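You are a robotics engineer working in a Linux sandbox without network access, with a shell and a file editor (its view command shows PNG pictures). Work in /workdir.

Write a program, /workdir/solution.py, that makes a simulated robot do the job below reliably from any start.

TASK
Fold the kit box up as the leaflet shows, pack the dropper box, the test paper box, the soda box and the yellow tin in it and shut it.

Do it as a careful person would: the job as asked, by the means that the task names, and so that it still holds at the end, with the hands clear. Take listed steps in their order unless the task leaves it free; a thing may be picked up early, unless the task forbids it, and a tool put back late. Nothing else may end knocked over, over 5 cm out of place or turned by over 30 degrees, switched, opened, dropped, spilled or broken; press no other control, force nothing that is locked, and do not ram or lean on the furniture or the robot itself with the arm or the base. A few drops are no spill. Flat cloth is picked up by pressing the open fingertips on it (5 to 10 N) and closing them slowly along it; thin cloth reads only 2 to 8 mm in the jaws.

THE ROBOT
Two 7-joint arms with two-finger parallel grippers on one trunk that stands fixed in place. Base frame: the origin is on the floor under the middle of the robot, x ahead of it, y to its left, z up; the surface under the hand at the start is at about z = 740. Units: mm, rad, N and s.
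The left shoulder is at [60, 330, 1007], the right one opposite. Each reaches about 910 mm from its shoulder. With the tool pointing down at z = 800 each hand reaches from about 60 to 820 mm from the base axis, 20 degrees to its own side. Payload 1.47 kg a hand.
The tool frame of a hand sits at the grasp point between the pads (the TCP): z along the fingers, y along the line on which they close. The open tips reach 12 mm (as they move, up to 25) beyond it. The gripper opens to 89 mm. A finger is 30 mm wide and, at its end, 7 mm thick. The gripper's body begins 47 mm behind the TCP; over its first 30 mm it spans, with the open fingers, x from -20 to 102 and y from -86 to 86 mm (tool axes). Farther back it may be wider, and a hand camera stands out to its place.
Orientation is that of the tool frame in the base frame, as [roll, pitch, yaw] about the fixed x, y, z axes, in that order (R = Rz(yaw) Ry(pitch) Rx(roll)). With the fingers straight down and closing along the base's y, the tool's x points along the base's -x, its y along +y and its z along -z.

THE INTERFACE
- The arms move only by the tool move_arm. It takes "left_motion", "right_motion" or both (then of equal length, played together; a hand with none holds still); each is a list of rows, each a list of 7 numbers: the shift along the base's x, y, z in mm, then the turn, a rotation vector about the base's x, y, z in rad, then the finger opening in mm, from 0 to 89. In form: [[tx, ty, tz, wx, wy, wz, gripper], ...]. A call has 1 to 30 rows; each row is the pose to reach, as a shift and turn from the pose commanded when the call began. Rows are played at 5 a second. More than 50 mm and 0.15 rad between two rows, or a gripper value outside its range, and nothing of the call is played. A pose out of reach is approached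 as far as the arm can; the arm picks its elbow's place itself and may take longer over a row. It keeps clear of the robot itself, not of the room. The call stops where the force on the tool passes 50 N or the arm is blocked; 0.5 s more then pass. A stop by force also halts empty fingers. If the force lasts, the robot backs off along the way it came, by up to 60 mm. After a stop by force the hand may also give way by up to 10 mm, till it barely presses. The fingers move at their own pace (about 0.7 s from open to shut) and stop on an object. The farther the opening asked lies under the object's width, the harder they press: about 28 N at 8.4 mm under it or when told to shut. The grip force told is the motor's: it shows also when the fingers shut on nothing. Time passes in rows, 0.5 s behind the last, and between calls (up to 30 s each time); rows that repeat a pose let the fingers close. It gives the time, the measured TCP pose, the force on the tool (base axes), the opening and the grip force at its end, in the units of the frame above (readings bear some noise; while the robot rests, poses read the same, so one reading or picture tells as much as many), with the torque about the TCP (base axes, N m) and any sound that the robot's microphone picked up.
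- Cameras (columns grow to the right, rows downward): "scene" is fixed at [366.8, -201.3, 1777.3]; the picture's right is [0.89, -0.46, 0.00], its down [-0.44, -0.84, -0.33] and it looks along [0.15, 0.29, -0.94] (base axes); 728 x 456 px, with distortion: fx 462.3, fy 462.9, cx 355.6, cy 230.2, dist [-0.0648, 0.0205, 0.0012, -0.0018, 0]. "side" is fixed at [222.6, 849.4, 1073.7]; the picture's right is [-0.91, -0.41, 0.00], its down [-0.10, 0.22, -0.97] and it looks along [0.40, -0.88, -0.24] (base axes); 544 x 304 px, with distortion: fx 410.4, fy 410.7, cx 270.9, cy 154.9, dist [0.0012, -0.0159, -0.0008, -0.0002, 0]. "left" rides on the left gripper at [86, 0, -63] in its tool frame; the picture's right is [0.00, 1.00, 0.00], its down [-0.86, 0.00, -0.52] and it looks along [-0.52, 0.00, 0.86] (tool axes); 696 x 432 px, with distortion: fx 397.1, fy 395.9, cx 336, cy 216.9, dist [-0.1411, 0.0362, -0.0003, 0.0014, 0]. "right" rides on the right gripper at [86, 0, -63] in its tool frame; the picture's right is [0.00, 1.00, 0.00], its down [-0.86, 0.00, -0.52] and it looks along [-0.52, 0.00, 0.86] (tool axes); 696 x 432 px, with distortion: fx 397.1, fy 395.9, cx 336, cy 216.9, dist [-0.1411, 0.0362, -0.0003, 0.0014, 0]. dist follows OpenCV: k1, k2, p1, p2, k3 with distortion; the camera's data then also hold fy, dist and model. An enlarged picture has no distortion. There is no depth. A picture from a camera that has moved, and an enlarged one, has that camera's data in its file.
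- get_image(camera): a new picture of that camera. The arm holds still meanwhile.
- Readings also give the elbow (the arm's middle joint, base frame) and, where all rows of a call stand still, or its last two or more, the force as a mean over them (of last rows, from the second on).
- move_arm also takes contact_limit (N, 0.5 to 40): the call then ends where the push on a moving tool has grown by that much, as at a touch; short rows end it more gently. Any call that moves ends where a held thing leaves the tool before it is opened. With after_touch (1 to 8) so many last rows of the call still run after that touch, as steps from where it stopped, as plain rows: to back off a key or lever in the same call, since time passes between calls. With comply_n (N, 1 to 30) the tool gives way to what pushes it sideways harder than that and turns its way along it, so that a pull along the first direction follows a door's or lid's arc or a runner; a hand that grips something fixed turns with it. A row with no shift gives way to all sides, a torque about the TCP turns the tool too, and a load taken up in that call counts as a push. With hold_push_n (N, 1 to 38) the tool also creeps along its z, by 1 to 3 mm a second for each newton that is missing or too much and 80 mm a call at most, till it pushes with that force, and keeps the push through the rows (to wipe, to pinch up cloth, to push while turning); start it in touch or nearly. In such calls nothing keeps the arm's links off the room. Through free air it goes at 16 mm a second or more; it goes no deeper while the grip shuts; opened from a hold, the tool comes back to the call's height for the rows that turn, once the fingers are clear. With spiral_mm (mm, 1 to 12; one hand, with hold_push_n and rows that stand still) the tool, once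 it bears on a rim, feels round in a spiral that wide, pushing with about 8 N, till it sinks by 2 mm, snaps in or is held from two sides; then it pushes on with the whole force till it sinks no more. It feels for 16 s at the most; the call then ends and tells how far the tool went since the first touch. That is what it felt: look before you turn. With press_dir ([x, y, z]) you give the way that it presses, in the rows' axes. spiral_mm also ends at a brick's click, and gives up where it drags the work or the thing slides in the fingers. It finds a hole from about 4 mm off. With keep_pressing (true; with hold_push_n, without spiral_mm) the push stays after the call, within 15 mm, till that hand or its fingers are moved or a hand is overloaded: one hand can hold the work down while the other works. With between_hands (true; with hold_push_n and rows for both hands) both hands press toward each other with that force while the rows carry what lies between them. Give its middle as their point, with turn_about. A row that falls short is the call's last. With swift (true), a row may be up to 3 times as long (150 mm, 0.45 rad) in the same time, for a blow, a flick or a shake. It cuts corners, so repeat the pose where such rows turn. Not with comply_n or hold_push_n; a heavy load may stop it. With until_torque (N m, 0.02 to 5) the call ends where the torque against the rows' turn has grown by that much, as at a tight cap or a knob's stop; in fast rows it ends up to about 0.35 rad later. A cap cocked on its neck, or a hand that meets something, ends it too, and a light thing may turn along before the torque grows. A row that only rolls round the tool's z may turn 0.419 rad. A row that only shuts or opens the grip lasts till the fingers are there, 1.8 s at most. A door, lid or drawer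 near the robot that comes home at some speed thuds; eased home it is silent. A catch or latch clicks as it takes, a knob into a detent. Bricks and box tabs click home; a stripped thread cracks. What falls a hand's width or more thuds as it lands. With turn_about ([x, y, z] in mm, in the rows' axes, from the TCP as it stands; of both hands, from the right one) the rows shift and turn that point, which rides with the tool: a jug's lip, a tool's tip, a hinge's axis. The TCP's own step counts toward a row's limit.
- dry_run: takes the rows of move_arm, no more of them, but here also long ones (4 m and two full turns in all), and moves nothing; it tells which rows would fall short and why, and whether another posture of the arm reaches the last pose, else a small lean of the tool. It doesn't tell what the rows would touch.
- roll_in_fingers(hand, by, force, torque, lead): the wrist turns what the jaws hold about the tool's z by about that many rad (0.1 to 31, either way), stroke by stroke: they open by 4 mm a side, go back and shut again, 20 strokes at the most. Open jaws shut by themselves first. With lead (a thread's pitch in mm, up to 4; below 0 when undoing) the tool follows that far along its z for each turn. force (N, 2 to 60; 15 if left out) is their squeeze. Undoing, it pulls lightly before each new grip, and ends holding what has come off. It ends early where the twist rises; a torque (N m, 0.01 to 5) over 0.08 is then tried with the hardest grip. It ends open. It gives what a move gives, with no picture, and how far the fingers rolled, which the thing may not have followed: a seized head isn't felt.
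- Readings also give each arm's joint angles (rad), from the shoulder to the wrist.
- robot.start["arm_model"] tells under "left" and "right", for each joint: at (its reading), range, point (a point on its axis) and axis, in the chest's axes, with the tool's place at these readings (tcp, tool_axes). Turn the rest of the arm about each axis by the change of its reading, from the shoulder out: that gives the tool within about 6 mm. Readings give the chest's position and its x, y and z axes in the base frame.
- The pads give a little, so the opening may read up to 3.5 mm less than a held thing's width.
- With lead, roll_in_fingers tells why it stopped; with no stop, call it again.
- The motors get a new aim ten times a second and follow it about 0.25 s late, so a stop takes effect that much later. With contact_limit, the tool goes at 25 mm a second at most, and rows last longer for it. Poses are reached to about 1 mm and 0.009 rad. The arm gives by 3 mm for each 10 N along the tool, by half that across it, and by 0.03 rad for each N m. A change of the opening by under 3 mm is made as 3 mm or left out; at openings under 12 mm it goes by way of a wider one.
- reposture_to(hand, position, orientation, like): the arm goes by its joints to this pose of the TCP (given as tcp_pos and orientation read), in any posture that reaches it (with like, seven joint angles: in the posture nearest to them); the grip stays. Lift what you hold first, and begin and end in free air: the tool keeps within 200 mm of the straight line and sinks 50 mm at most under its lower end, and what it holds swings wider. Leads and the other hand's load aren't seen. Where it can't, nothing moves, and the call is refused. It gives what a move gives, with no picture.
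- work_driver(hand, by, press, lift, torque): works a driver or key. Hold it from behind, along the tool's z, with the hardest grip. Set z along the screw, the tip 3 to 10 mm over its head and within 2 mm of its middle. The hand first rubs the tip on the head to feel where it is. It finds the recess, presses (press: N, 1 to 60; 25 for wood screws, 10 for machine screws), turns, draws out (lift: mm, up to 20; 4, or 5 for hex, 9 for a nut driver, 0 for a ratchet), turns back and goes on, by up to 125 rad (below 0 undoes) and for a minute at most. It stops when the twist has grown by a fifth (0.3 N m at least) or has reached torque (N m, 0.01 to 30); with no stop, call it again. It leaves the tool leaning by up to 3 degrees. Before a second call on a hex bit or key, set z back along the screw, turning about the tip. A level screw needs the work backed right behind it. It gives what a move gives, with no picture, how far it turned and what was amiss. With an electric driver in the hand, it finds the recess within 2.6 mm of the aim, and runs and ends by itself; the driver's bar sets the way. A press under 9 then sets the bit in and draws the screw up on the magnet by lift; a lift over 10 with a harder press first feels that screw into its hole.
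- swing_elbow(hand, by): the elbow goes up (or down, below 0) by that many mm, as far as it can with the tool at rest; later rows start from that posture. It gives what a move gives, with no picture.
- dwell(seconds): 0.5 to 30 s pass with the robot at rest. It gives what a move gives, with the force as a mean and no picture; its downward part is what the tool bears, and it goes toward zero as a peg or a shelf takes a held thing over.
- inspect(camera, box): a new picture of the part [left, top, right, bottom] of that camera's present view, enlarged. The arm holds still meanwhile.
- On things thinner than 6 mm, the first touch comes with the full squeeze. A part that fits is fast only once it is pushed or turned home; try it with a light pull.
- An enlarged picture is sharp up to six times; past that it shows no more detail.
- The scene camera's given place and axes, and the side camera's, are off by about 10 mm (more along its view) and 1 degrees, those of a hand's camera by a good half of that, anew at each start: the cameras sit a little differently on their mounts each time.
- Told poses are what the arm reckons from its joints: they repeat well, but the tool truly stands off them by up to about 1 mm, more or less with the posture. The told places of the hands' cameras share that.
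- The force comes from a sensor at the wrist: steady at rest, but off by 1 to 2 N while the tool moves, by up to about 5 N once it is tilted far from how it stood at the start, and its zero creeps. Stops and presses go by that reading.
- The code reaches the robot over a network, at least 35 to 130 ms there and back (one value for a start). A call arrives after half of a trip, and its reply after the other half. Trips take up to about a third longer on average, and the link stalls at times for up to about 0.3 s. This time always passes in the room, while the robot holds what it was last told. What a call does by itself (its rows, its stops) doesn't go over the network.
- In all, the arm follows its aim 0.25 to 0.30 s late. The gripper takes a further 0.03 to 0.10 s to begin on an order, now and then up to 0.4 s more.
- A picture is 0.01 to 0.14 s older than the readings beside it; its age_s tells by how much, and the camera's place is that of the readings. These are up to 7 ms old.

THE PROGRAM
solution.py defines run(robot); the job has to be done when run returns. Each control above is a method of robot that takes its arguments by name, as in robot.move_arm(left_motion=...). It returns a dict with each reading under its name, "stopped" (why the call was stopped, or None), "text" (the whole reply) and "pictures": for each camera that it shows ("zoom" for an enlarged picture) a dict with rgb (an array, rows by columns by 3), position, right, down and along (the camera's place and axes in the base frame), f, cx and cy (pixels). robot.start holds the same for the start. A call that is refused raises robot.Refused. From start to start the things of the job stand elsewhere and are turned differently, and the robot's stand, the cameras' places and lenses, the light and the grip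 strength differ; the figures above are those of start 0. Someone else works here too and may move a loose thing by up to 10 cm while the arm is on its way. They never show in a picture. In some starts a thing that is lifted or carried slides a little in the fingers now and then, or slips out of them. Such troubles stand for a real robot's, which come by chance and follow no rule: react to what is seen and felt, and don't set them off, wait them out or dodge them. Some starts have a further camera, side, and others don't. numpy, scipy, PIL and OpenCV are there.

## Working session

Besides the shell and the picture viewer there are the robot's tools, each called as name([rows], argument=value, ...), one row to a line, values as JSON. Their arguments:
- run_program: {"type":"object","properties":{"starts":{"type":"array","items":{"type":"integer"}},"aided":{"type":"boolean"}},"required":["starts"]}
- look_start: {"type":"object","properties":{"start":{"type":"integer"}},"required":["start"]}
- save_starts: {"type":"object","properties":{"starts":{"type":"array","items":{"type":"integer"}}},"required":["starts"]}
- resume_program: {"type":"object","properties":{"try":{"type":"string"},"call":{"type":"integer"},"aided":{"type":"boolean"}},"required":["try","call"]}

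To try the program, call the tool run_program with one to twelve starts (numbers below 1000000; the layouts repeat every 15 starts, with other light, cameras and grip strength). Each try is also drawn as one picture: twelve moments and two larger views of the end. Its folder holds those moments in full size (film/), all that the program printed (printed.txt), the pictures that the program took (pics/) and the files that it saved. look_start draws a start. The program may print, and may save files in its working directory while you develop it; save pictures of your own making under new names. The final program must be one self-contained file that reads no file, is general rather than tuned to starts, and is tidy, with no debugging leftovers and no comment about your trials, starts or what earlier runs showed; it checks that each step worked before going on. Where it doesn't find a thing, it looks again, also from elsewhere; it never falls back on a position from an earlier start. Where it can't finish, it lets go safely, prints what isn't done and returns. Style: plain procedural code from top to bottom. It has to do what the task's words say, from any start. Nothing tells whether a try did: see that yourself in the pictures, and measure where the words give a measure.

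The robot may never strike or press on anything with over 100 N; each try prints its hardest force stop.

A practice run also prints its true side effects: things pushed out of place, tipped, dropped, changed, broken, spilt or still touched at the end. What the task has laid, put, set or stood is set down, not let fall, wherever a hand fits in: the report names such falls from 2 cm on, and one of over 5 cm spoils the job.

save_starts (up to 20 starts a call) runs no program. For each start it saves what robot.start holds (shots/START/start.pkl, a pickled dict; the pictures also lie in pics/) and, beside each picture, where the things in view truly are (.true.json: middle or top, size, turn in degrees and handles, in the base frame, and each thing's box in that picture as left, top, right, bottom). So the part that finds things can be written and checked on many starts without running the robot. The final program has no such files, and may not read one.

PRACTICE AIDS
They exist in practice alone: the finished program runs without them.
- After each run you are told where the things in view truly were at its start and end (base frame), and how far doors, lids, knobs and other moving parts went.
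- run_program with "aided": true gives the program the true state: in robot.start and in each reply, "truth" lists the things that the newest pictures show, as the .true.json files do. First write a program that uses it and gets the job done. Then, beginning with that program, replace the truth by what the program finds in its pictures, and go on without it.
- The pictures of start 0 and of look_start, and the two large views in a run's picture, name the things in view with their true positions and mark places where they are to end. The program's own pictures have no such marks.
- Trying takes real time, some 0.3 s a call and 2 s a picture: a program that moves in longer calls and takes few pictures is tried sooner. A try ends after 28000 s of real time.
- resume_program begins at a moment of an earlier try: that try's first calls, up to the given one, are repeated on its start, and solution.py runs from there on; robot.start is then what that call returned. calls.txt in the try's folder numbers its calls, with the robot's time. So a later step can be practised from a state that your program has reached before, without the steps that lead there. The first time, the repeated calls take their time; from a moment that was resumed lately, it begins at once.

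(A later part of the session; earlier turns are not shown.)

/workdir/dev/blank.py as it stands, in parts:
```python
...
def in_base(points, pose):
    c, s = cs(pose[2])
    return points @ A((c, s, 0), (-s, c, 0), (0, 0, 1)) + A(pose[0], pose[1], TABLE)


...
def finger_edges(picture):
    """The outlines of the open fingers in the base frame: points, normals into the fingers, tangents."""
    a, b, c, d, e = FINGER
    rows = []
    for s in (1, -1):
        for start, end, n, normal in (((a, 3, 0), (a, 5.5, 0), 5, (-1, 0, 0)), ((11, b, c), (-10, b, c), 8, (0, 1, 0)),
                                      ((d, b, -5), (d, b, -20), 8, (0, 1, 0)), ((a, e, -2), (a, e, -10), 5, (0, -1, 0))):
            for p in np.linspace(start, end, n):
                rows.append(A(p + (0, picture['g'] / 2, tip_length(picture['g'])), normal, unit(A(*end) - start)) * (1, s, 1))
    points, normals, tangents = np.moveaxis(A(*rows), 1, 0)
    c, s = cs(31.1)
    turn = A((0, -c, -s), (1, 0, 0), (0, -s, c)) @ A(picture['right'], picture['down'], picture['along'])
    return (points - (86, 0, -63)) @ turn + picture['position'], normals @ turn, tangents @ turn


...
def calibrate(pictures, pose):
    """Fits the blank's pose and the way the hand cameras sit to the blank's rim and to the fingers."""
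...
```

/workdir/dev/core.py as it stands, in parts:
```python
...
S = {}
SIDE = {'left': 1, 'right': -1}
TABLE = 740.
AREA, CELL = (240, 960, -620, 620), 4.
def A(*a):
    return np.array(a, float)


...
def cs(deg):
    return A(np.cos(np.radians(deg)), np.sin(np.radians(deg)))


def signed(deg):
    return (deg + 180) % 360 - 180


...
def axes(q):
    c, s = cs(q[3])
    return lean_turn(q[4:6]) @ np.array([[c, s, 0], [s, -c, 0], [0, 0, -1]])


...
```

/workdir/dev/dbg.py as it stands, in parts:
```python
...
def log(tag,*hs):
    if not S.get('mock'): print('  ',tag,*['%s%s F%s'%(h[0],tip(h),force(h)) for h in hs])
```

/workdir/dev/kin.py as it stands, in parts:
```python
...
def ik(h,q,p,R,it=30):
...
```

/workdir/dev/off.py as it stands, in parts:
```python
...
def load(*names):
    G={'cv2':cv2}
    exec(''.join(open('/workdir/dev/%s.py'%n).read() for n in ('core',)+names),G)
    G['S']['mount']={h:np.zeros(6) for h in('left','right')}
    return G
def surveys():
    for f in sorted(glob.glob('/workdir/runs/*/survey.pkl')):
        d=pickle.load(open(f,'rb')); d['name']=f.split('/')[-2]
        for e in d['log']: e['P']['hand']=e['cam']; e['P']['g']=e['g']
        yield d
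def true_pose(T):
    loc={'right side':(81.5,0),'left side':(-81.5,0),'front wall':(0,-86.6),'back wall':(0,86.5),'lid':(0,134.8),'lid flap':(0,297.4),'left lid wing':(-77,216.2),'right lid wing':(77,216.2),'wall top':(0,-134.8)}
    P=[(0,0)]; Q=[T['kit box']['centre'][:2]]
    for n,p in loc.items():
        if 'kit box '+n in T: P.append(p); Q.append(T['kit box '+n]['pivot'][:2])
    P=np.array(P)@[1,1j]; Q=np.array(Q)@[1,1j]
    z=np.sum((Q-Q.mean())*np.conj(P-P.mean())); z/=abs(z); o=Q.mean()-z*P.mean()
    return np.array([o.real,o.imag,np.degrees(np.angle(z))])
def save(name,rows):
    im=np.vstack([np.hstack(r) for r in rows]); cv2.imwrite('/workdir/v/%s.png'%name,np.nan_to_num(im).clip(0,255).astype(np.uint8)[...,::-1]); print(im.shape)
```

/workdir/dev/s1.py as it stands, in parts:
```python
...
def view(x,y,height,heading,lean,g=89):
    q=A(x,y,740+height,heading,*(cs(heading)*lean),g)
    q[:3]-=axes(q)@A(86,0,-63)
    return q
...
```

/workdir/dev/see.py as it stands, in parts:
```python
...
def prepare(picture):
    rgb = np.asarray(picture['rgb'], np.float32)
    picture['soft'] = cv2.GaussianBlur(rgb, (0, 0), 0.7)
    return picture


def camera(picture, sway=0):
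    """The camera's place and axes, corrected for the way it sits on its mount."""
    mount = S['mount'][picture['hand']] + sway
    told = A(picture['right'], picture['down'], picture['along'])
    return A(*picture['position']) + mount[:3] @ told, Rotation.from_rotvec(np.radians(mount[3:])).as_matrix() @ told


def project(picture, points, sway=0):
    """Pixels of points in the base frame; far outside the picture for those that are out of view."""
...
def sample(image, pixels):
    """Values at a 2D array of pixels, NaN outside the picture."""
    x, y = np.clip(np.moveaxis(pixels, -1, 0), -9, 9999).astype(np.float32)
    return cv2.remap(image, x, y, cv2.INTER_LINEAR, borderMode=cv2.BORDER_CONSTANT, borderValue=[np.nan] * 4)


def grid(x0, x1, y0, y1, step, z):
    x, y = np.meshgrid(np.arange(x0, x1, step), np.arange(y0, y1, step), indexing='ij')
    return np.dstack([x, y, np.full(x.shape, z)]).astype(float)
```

```bash
cd /workdir/dev && sed -i 's/^FINGER = .*/FINGER = [14.85, -1, -0.4, -14.3, 6.1]/; s/cs(31.1)/cs(31.13)/; s/(points - (86, 0, -63))/(points - (86.15, 0, -62.95))/' blank.py && sed -i 's/^FINGER = .*/FINGER = [14.85, -1, 0.45, -14.3, 6.1]/' blank.py && cat > t6.py <<'E'
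from off import *
G=load('see','blank'); globals().update(G)
D=list(surveys()); N=('test paper box','yellow tin','dropper box','soda box')
tiles=[]; 
for d in D:
    tp=true_pose(d['T']); S['mount']={h:np.zeros(6) for h in SIDE}
    pics=[prepare(e['P']) for e in d['log'] if e['tag'] in('c','b','start')]
    p,q=calibrate(pics,tp); d['mount']={h:S['mount'][h].copy() for h in SIDE}
    row=[]; line=''
    for n in N:
        t=d['T'][n]; h='left' if t['centre'][1]>0 else 'right'
        C=[e['P'] for e in d['log'] if e['tag']=='c' and e['cam']==h][0]
        card=np.nanmedian(np.log(sample(C['soft'],project(C,in_base(grid(-60,60,-60,200,5,3),p)))+4),(0,1))
        for tag in ('c',n):
            P=prepare([e['P'] for e in d['log'] if e['tag']==tag and e['cam']==h][0])
            X=in_base(grid(-55,55,-55,55,1,t['size'][2]),[*t['centre'][:2],t['yaw']]); im=sample(P['soft'],project(P,X)); L=np.log(im+4)-card
            row.append(cv2.resize(im*150/np.exp(card),None,fx=2,fy=2))
            a,b=(A(*t['size'][:2])/2-1.2).round().astype(int); 
            if n=='yellow tin': ring=L[55-10:55+10,55+17]; 
            else: ring=np.vstack([L[55-a:55+a,55-b],L[55-a:55+a,55+b],L[55-a,55-b:55+b],L[55+a,55-b:55+b]])
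            m=np.nanmedian(ring,0); w=np.nanmedian(L[[0,-1]],(0,1)); line+=' %s(%.2f %.2f)'%(n[:2],m[0]-m[1],m[2]-m[1])
        line+=' w(%.2f %.2f)|'%(w[0]-w[1],w[2]-w[1])
    print(line); tiles.append(row)
pickle.dump({d['name']:d['mount'] for d in D},open('mounts.pkl','wb'))
save('out',tiles)
E
python t6.py 2>&1 | grep -v Warn
```

```text
 te(0.42 -0.37) te(0.47 -0.59) w(0.25 -0.28)| ye(0.20 -1.10) ye(0.21 -1.24) w(0.24 -0.27)| dr(-0.16 0.30) dr(-0.32 0.32) w(0.17 -0.18)| so(-0.17 -0.26) so(-0.29 -0.33) w(0.21 -0.22)|
 te(0.41 -0.46) te(0.50 -0.70) w(0.05 -0.12)| ye(0.20 -0.94) ye(0.22 -1.27) w(0.24 -0.29)| dr(-0.17 0.30) dr(-0.48 0.35) w(0.22 -0.21)| so(-0.30 -0.24) so(-0.37 -0.26) w(0.18 -0.16)|
 te(0.38 -0.32) te(0.56 -0.67) w(0.20 -0.22)| ye(0.19 -0.91) ye(0.23 -1.25) w(0.21 -0.25)| dr(-0.13 0.29) dr(-0.42 0.46) w(0.18 -0.20)| so(-0.32 -0.25) so(-0.43 -0.29) w(0.18 -0.18)|
 te(0.28 -0.18) te(0.57 -0.64) w(0.24 -0.27)| ye(0.18 -0.90) ye(0.21 -1.27) w(0.25 -0.30)| dr(0.07 0.14) dr(-0.35 0.41) w(0.20 -0.19)| so(-0.11 -0.23) so(-0.31 -0.25) w(0.17 -0.17)|
 te(0.34 -0.31) te(0.46 -0.69) w(0.26 -0.29)| ye(0.20 -1.00) ye(0.21 -1.25) w(0.06 -0.04)| dr(-0.06 0.18) dr(-0.32 0.40) w(0.19 -0.20)| so(-0.07 -0.30) so(-0.49 -0.36) w(0.22 -0.24)|
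(1100, 1760, 3)
```

View /workdir/v/out.png

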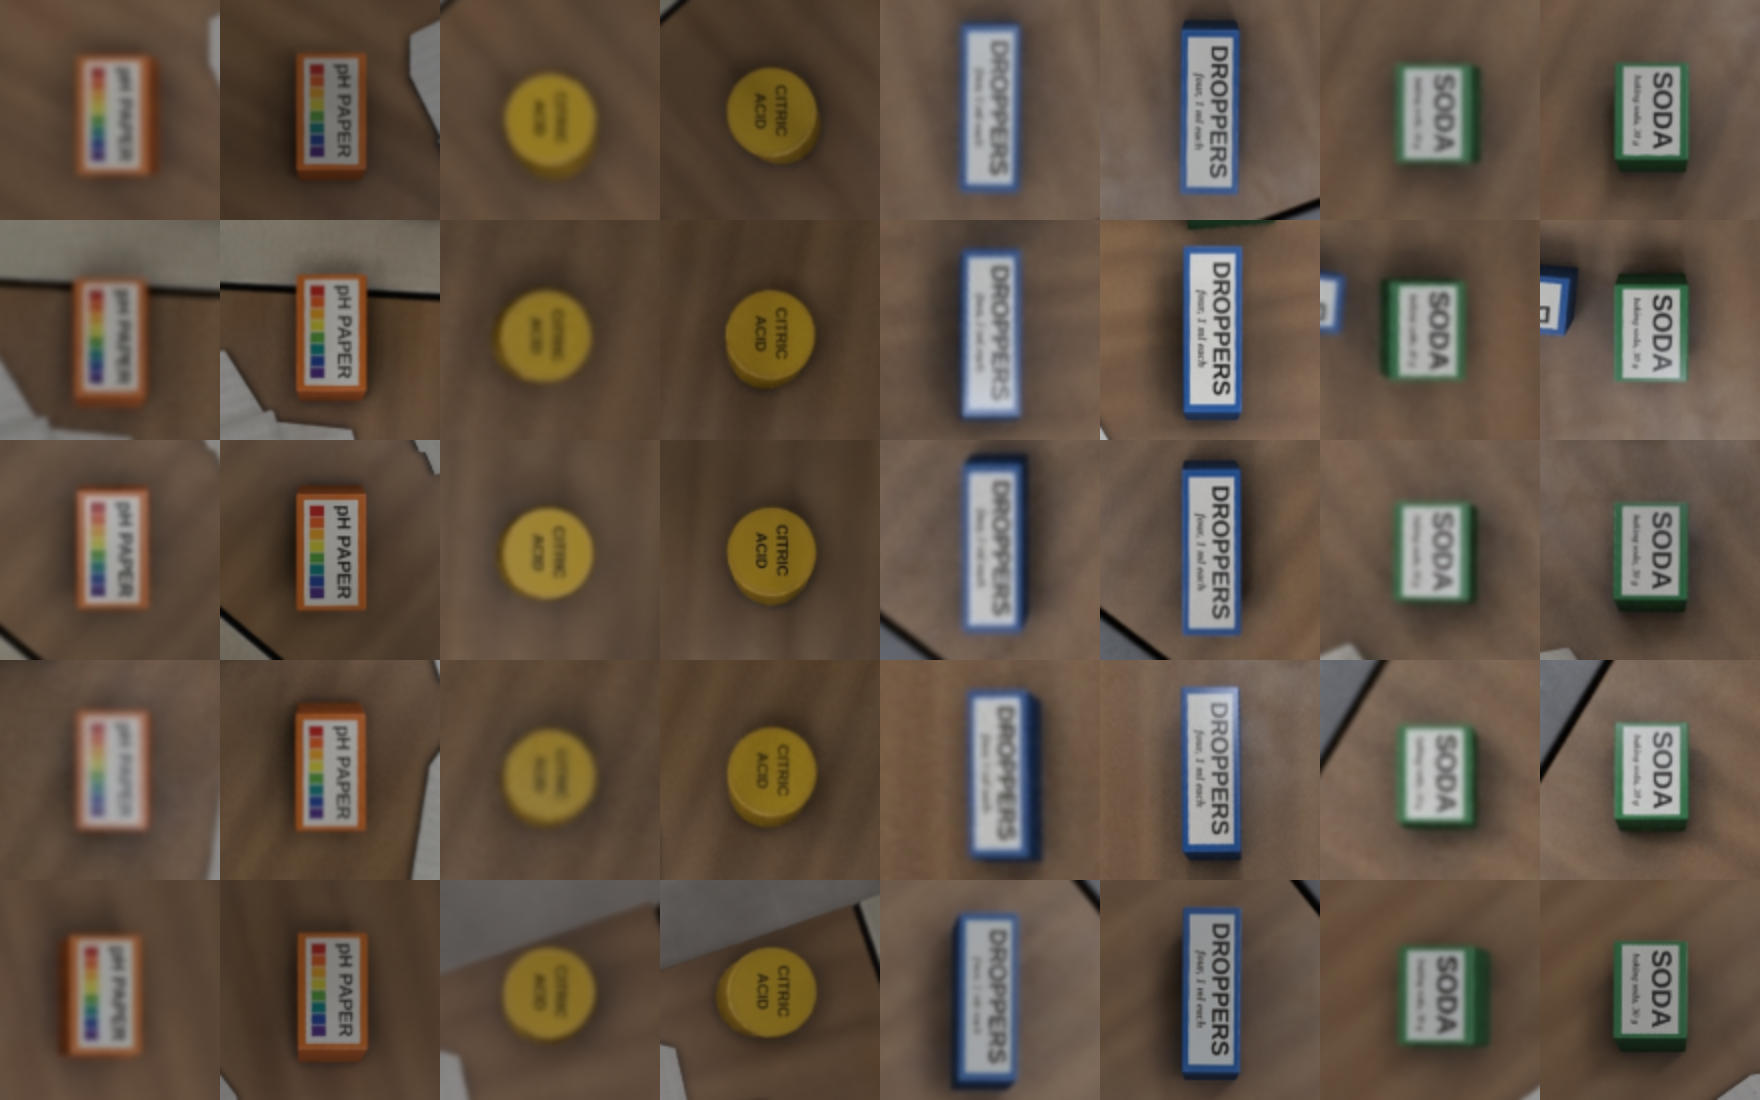

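```bash
cd /workdir/dev && cat > items.py <<'E'


# Size in mm; hue, its tolerance (degrees) and the least saturation in the plane of log(r/g) and log(b/g).
ITEMS = {'dropper box': ((85, 30, 20), 133, 32, 0.2), 'test paper box': ((60, 36, 19), -49, 16, 0.5),
         'soda box': ((50, 38, 20), -138, 34, 0.2), 'yellow tin': ((46, 46, 19), -80, 13, 0.6)}


def tint(rgb):
    r, g, b = np.moveaxis(np.log(rgb + 5), -1, 0)
    return (r - g) + 1j * (b - g)


def learn_white(picture, pose):
    card = tint(sample(picture['soft'], project(picture, in_base(grid(-60, 60, -60, 270, 5, 3), pose))))
    S['white'][picture['hand']] = np.nanmedian(card.real) + 1j * np.nanmedian(card.imag)


def footprint(name, size, yaw):
    if name == 'yellow tin':
        return cs(np.arange(0, 360, 15)).T * size[0] / 2
    c, s = cs(yaw)
    return A((1, 1), (-1, 1), (-1, -1), (1, -1)) * size[:2] / 2 @ A((c, s), (-s, c))


def hull(points):
    return cv2.convexHull(np.float32(points))[:, 0]


def middle(outline):
    m = cv2.moments(outline)
    return A(m['m10'], m['m01']) / max(m['m00'], 1e-6)


def sightings(picture, name, area, cell):
    """The patches of an item's colour, each with the pose whose outline fits it best and how well it does."""
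    size, hue, tolerance, least = ITEMS[name]
    eye = camera(picture)[0]
    colour = np.nan_to_num(tint(sample(picture['soft'], project(picture, grid(*area, cell, TABLE + 10)))) - S['white'][picture['hand']])
    mask = np.uint8((abs(colour) > least) & (abs(signed(np.angle(colour, deg=True) - hue)) < tolerance))
    mask = cv2.morphologyEx(mask, cv2.MORPH_OPEN, np.ones((2, 2), np.uint8))
    count, labels = cv2.connectedComponents(cv2.dilate(mask, np.ones((int(5 / cell),) * 2, np.uint8)))
    ways = [A(*size)] if name == 'yellow tin' else [A(*size), A(*size)[[0, 2, 1]], A(*size)[[1, 2, 0]]]
    found = []
    for k in np.flatnonzero(np.bincount((labels * mask).ravel())[1:] * cell ** 2 > 80) + 1:
        patch = hull((np.argwhere(labels * mask == k) - 0.5) * cell + (area[0], area[2]))
        best = (0,)
        for way_up, size in enumerate(ways):
            for yaw in range(0, 1 if name == 'yellow tin' else 180, 2):
                base = footprint(name, size, yaw) + middle(patch)
                shape = hull(np.vstack([eye[:2] + (base - eye[:2]) * (eye[2] - TABLE - 10) / (eye[2] - TABLE - z) for z in (0, size[2])]))
                shift = middle(patch) - middle(shape)
                common = cv2.intersectConvexConvex(patch, np.float32(shape + shift))[0]
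                score = common / (cv2.contourArea(patch) + cv2.contourArea(shape) - common) - 0.12 * (way_up > 0)
                if score > best[0]:
                    best = (score, dict(score=score, xy=middle(patch) + shift, yaw=yaw, size=size))
        found += best[1:]
    return found
E
cat > t7.py <<'E'
from off import *
G=load('see','blank','items'); globals().update(G)
M=pickle.load(open('mounts.pkl','rb')); S['white']={}
for d in surveys():
    tp=true_pose(d['T']); S['mount']=M[d['name']]
    for e in d['log']:
        prepare(e['P'])
        if e['tag']=='c': learn_white(e['P'],tp)
    print(d['name']); t0=time.time()
    for n in ITEMS:
        t=d['T'][n]; line='  %-5s'%n[:5]; false=(0,)
        for e in d['log']:
            if e['tag'] in('c','b',n):
                c=t['centre']
                f=sightings(e['P'],n,*((AREA,1.5) if e['tag']!=n else ((c[0]-150,c[0]+150,c[1]-150,c[1]+150),0.7)))
                for s in f:
                    err=s['xy']-c[:2]
                    if np.hypot(*err)<30: line+=' %s%.2f(%.0f,%.0f,%d%s)'%(e['tag'][0].upper() if e['tag']==n else '',s['score'],*err,(s['yaw']-t['yaw']+90)%180-90 if n!='yellow tin' else 0,'!'*int(s['size'][2]>20))
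                    else: false=max(false,(round(s['score'],2),*s['xy'].round().tolist()))
        print(line,'| false',false)
    print(time.time()-t0)
E
python t7.py 2>&1 | grep -v Warn
```

```text
030_start6
  dropp 0.55(-2,15,0) 0.96(1,2,0) 0.57(-0,15,4) 0.97(1,2,0) D0.95(-0,0,0) | false (0,)
  test  0.12(-9,17,-18) 0.24(6,-15,-22) 0.40(-1,-24,-22) T0.95(0,1,0) | false (0.37, 497.0, -457.0)
  soda  0.91(-3,4,-1) 0.96(-0,2,-1) 0.88(-2,3,-1) 0.96(-0,2,1) S0.96(0,-0,-1) | false (0,)
  yello 0.95(-2,-1,0) Y0.93(0,1,0) | false (0.37, 609.0, 584.0)
3.4712703227996826
031_start12
  dropp 0.65(5,6,-14) 0.97(0,1,0) 0.67(-2,6,18) 0.97(1,2,0) D0.97(1,-1,0) | false (0,)
  test  0.88(1,-4,3) T0.93(1,-0,-1) | false (0.32, 612.0, 332.0)
  soda  0.93(-0,2,1) 0.96(-0,1,-1) 0.72(-2,6,-69) 0.94(0,3,1) S0.95(0,-1,-1) | false (0,)
  yello 0.95(-0,-2,0) 0.96(-1,-3,0) 0.93(-0,-3,0) 0.97(1,-0,0) Y0.94(1,-1,0) | false (0.24, 663.0, 499.0)
2.315802812576294
031_start2
  dropp 0.93(1,1,-1) D0.95(1,-0,1) | false (0,)
  test  0.05(-22,1,-10) 0.05(6,21,-28) 0.74(4,-11,6) 0.07(-6,-19,48) 0.88(2,-2,2) T0.96(-0,1,0) | false (0.28, 446.0, -608.0)
  soda  0.72(0,9,-70) 0.96(1,1,0) 0.69(-2,9,-64) 0.55(0,15,-52!) S0.96(0,0,0) | false (0,)
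  yello 0.93(0,0,0) 0.95(1,-2,0) 0.92(-0,-2,0) 0.97(1,-0,0) Y0.94(1,1,0) | false (0.24, 559.0, 450.0)
1.7480957508087158
031_start3
  dropp 0.49(-4,20,3) 0.86(-2,2,3) 0.59(-3,14,5) 0.63(-2,15,-3) D0.92(0,-1,1) | false (0,)
  test  0.90(-1,-1,2) 0.94(1,0,0) 0.84(-2,-0,10) T0.96(0,2,0) | false (0.32, 496.0, -507.0)
  soda  0.42(3,18,-49) 0.96(1,3,1) 0.57(4,16,-45) S0.95(-0,0,-1) | false (0,)
  yello 0.96(1,-1,0) 0.44(1,-20,0) Y0.94(1,1,0) | false (0.25, 611.0, 550.0)
2.75484037399292
031_start4
  dropp 0.92(-1,3,-1) D0.95(1,-0,-1) | false (0,)
  test  0.96(-2,0,-1) 0.94(-2,-2,1) 0.98(-1,-2,1) 0.94(-0,-1,3) T0.96(1,1,1) | false (0,)
  soda  0.92(-2,3,-2) 0.96(-2,1,-2) 0.90(-1,-0,-4) 0.95(-0,1,-2) S0.95(1,-0,0) | false (0,)
  yello 0.93(1,0,0) 0.17(1,-24,0) 0.88(2,-2,0) 0.96(2,2,0) Y0.93(1,1,0) | false (0.24, 662.0, 450.0)
1.526376724243164
```

```bash
cd /workdir
cat runs/028_start5/a.json; echo; cat shots/5/pics/000_scene.json; echo; cd dev; python - <<'E'
from off import *
from kin import *
G=load(); globals().update(G)
d=pickle.load(open('/workdir/shots/5/start.pkl','rb'))
for z in (760,870,960):
  for az in (0,-25):
    out=[]
    for lean in (0,0.1,0.2,0.3):
        q=np.array(d['left_joint angles'])
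        for hd in np.arange(180,361,20): q,ep,er=ik('left',q,A(500,300,z),axes(A(0,0,0,hd,0,0,0)))
        for r in range(600,860,3):
            p=A(*(A(60,330)+cs(az)*r),z); q,ep,er=ik('left',q,p,axes(A(0,0,0,0,*(-cs(az)*lean),0)),100)
            if ep>1 or er>0.005: break
        out.append(r-3)
    print(z,az,out)
E
```

```text
{"position": [427.6, -80.1, 1846.1], "right": [0.8019, -0.5974, 0.0], "down": [-0.5882, -0.7896, -0.1748], "along": [0.1044, 0.1402, -0.9846], "f": 1675.3, "cx": 291.3, "cy": 280.8, "age_s": 0.039}
{"position": [427.6, -80.1, 1846.1], "right": [0.8019, -0.5974, 0.0], "down": [-0.5882, -0.7896, -0.1748], "along": [0.1044, 0.1402, -0.9846], "f": 397.4, "cx": 355.6, "cy": 230.2, "fy": 397.9, "dist": [-0.0648, 0.0205, 0.0012, -0.0018, 0], "model": "radial", "age_s": 0.019}
760 0 [726, 750, 771, 792]
760 -25 [726, 750, 771, 792]
870 0 [717, 741, 765, 789]
870 -25 [717, 741, 765, 789]
960 0 [693, 720, 747, 771]
960 -25 [693, 720, 747, 771]
```

```bash
cd /workdir && grep -h "stopped" runs/0*/printed.txt | sed 's/#[0-9]* //' | sed 's/[0-9.]\+/N/g' | sort | uniq -c | sort -rn | head; grep -h -i "heard" runs/0*/printed.txt | head -3; sed -n 1,200p runs/020_start5/printed.txt | grep -v "^    " | cut -c1-150 | head -50; cat runs/024_start5/solution.py | tail -32 | head -16
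```

```text
      7    stopped: stopped in row N (right hand): the force on the tool changed by as much as was asked; the commanded pose now lies on the row's line, as far along as the tool got
      7    stopped: stopped in row N (left hand): the held thing left the tool; the commanded pose is now the measured one
      5 stopped in row N (right hand): the force on the tool changed by as much as was asked; the commanded pose now lies on the row's line, as far along as the tool got
      3    stopped: stopped in row N (right hand): the force on the tool changed by as much as was asked; the
      2    stopped: stopped in row N (right hand): the held thing left the tool; the commanded pose is now the measured one
      2    stopped: stopped in row N (left hand): the force on the tool passed its limit at N N (the readings are from after the stop); the commanded pose is now the mea
      2    stopped: stopped in row N (left hand): the force on the tool changed by as much as was asked; the c
      1 {'stopped': None, 'text': 'every row is in reach', 'every row is in reach': '', 'pictures': {}}
      1 lean [N  N N] [N -N N] | stopped in row N (right hand): the arm was blocked (hand on the other arm); the commanded pose is now the measured one
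      1 cams out [N  N N] [N -N N ] | stopped in row N (right hand): the force on the tool passed its limit at N N (the readings are from after the stop) (hand on the other arm); the commanded pose is now the measured one
   #5 heard: click, click
   #14 heard: click, click
   #73 heard: click, click
   press l[  1.4 -40.1   5.6] F[-1.6 -0.8  7.1] r[  0.5 221.1   5.7] F[-2.5  1.2  7.9]
   dragged l[  3.  -41.7   5.7] F[ 0.8 -2.8  7.2] r[  3.1 219.3   6. ] F[ 2.  -1.5  6.8]
#13 t=23 dragged [600.0, 73.0, 742.0] -180.0 0 
   hold r[ 2.8 33.8  9.3] F[-8.7  3.6 26.5]
   brace r[ 2.8 33.8  9.3] F[-1.8 -1.1 27. ]
   #27 SHORT left 24.3
#29 t=46 lifted [601.0, 74.0, 741.0] -179.0 0 sL6
#34 t=55 held [600.0, 75.0, 741.0] -178.0 0 sL135 fL-1 bL-1
#38 t=66 rest [600.0, 75.0, 741.0] -178.0 0 sL79 fL-1 bL-1
   holder r[-2.4 34.1  9.2] F[-4.6 -0.2 27.3]
   brace r[-2.6 34.2  9.3] F[ 6.  -3.5 26.5]
#51 t=83 lifted [601.0, 74.0, 741.0] -179.0 0 sR17 sL79 fL-1 bL-1
#56 t=92 held [601.0, 73.0, 741.0] -179.0 0 sR136 sL79 fR-2 fL-1 bR-2 bL-1
#60 t=106 rest [601.0, 73.0, 741.0] -179.0 0 sR81 sL79 fR-1 fL-1 bR-1 bL-1
   holder r[-0.5 35.9  9.4] F[ 4.7 -1.6 27.4]
   ear l[-57.9 -70.1   9.7] F[ 0.6 -0.2  0.1]
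#64 t=112 held [601.0, 73.0, 741.0] -179.0 0 sR78 sL79 fR146 fL-1 bR-1 bL-1
#68 t=120 ear [600.0, 73.0, 741.0] -179.0 0 sR78 sL79 fR85 bR-1 bL-1
   ear l[ 57.5 -69.6   9.2] F[-0.9 -0.2  0. ]
#72 t=126 held [600.0, 73.0, 741.0] -179.0 0 sR78 sL77 fR85 fL147 bR-1 bL-1
#76 t=138 ear [600.0, 73.0, 741.0] -180.0 0 sR78 sL77 fR85 fL87 bR-1 bL-1
   brace r[-1.6 34.8  9.3] F[-1.5  2.6 27.8]
#92 t=158 lifted [600.0, 73.0, 741.0] -180.0 0 sR78 sL77 fR85 fL87 bR-1 bL-1 WT5
#97 t=165 held [600.0, 73.0, 741.0] -180.0 0 sR78 sL77 fR85 fL87 bR-1 bL-1 FW8 WT64 IW11
   pinched 2.9 l[  -1.4 -135.7   19.7] F[-1.1  0.6  0.7]
#100 t=169 pinched [600.0, 73.0, 741.0] -180.0 0 sR78 sL77 fR85 fL87 bR-1 bL-1 FW3 WT76 IW10
   raised l[ -1.  -88.4  69.5] F[-0.8 -3.5 -5.4]
#103 t=173 raised [600.0, 73.0, 743.0] -180.0 1 sR78 sL77 fR88 fL88 bR-1 bL-1 FW86 WT10 IW-7 BW2
#107 t=176 let go [600.0, 73.0, 741.0] -179.0 0 sR78 sL77 fR85 fL87 bR-1 bL-1 FW41 WT36 IW1
   up l[ -1.1 -92.5  79.6] F[-0.8 -0.8  0.6]
#112 t=181 up [600.0, 73.0, 741.0] -179.0 0 sR78 sL77 fR85 fL87 bR-1 bL-1 FW72 WT46 IW2
   roll l[ -1.  -69.8  78.1] F[ 0.1 -0.5  1.5]
#115 t=183 roll [600.0, 73.0, 741.0] -179.0 0 sR78 sL77 fR86 fL87 bR-1 bL-1 FW77 WT58 IW5
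   roll l[ -0.9 -57.5  65.4] F[-0.7  0.2  4.6]
#118 t=185 roll [600.0, 73.0, 741.0] -179.0 0 sR80 sL80 fR97 fL99 bR-1 bL-1 FW82 WT69 IW10
   roll l[ -1.  -53.7  54.4] F[-1.4  1.5  6. ]
#121 t=187 roll [600.0, 73.0, 741.0] -179.0 0 sR86 sL86 fR100 fL102 bR-1 bL-1 FW83 WT80 IW13
   open l[ -0.8 -74.9  52.3] F[0.5 0.5 3.3]
#124 t=190 open [600.0, 73.0, 741.0] -179.0 0 sR88 sL88 fR92 fL94 bR-1 bL-1 FW78 WT89 IW11
   down l[ -0.5 -72.3  47.3] F[-9.4 -2.5 20.3]
#127 t=192 down [600.0, 73.0, 741.0] -180.0 0 sR90 sL91 fR100 fL102 bR-1 bL-1 FW91 WT91 IW7
   down l[  2.1 -80.5  23.8] F[ -2.5 -10.7  13.9]
#130 t=194 down [601.0, 73.0, 741.0] -180.0 0 sR90 sL90 fR92 fL92 bR-1 bL-1 FW91 WT97 IW60
   pinch 39.2 l[  2.1 -80.4  22.7] F[-2.7 -2.  12.8]
#133 t=197 pinch [601.0, 73.0, 741.0] -180.0 0 sR90 sL90 fR92 fL92 bR-1 bL-1 FW91 WT96 IW60
   #134 stopped: stopped in row 4 (left hand): the held thing left the tool; the commanded pose is now the measured one
#136 t=200 locked? [600.0, 73.0, 741.0] -180.0 0 sR81 sL80 fR85 fL87 bR-1 bL-1 FW52 WT55 IW33
   #137 SHORT right 21.0
    for b0, b1 in ((20, 40), (40, 55), (55, 65)):
        move({L: [top(b) for b in np.linspace(b0, b1, 4)[1:]]}, step=12, rest=1)
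        log(b1, F, L); show(b1)
    zoom('side', place(0, 0, 50), 200, 'e')
    move({F: [at(0, -84, 72, 0, (0, -0.7))]}, step=10, rest=1)
    rebase(F)
    move({F: [at(0, -100, 66, 0, (0, -0.7)), at(0, -106, 50, 0, (0, -0.7)), at(0, -100, 30, 0, (0, -0.7))]}, step=10)
    for b0, b1 in ((65, 74), (74, 80), (80, 86), (86, 92), (92, 96)):
        move({L: [top(b) for b in np.linspace(b0, b1, 3)[1:]]}, step=6, rest=1)
        log(b1, F, L); show(b1)
        if force(L)[2] > 15: break
    zoom('side', place(0, 0, 50), 200, 'f')
    dwell(10)
    move({L: [shifted(L, A(0, 0, 100))], F: [at(0, -160, 130, 0)]}, step=20)
    show('shut?'); dwell(20); show('shut?')
```

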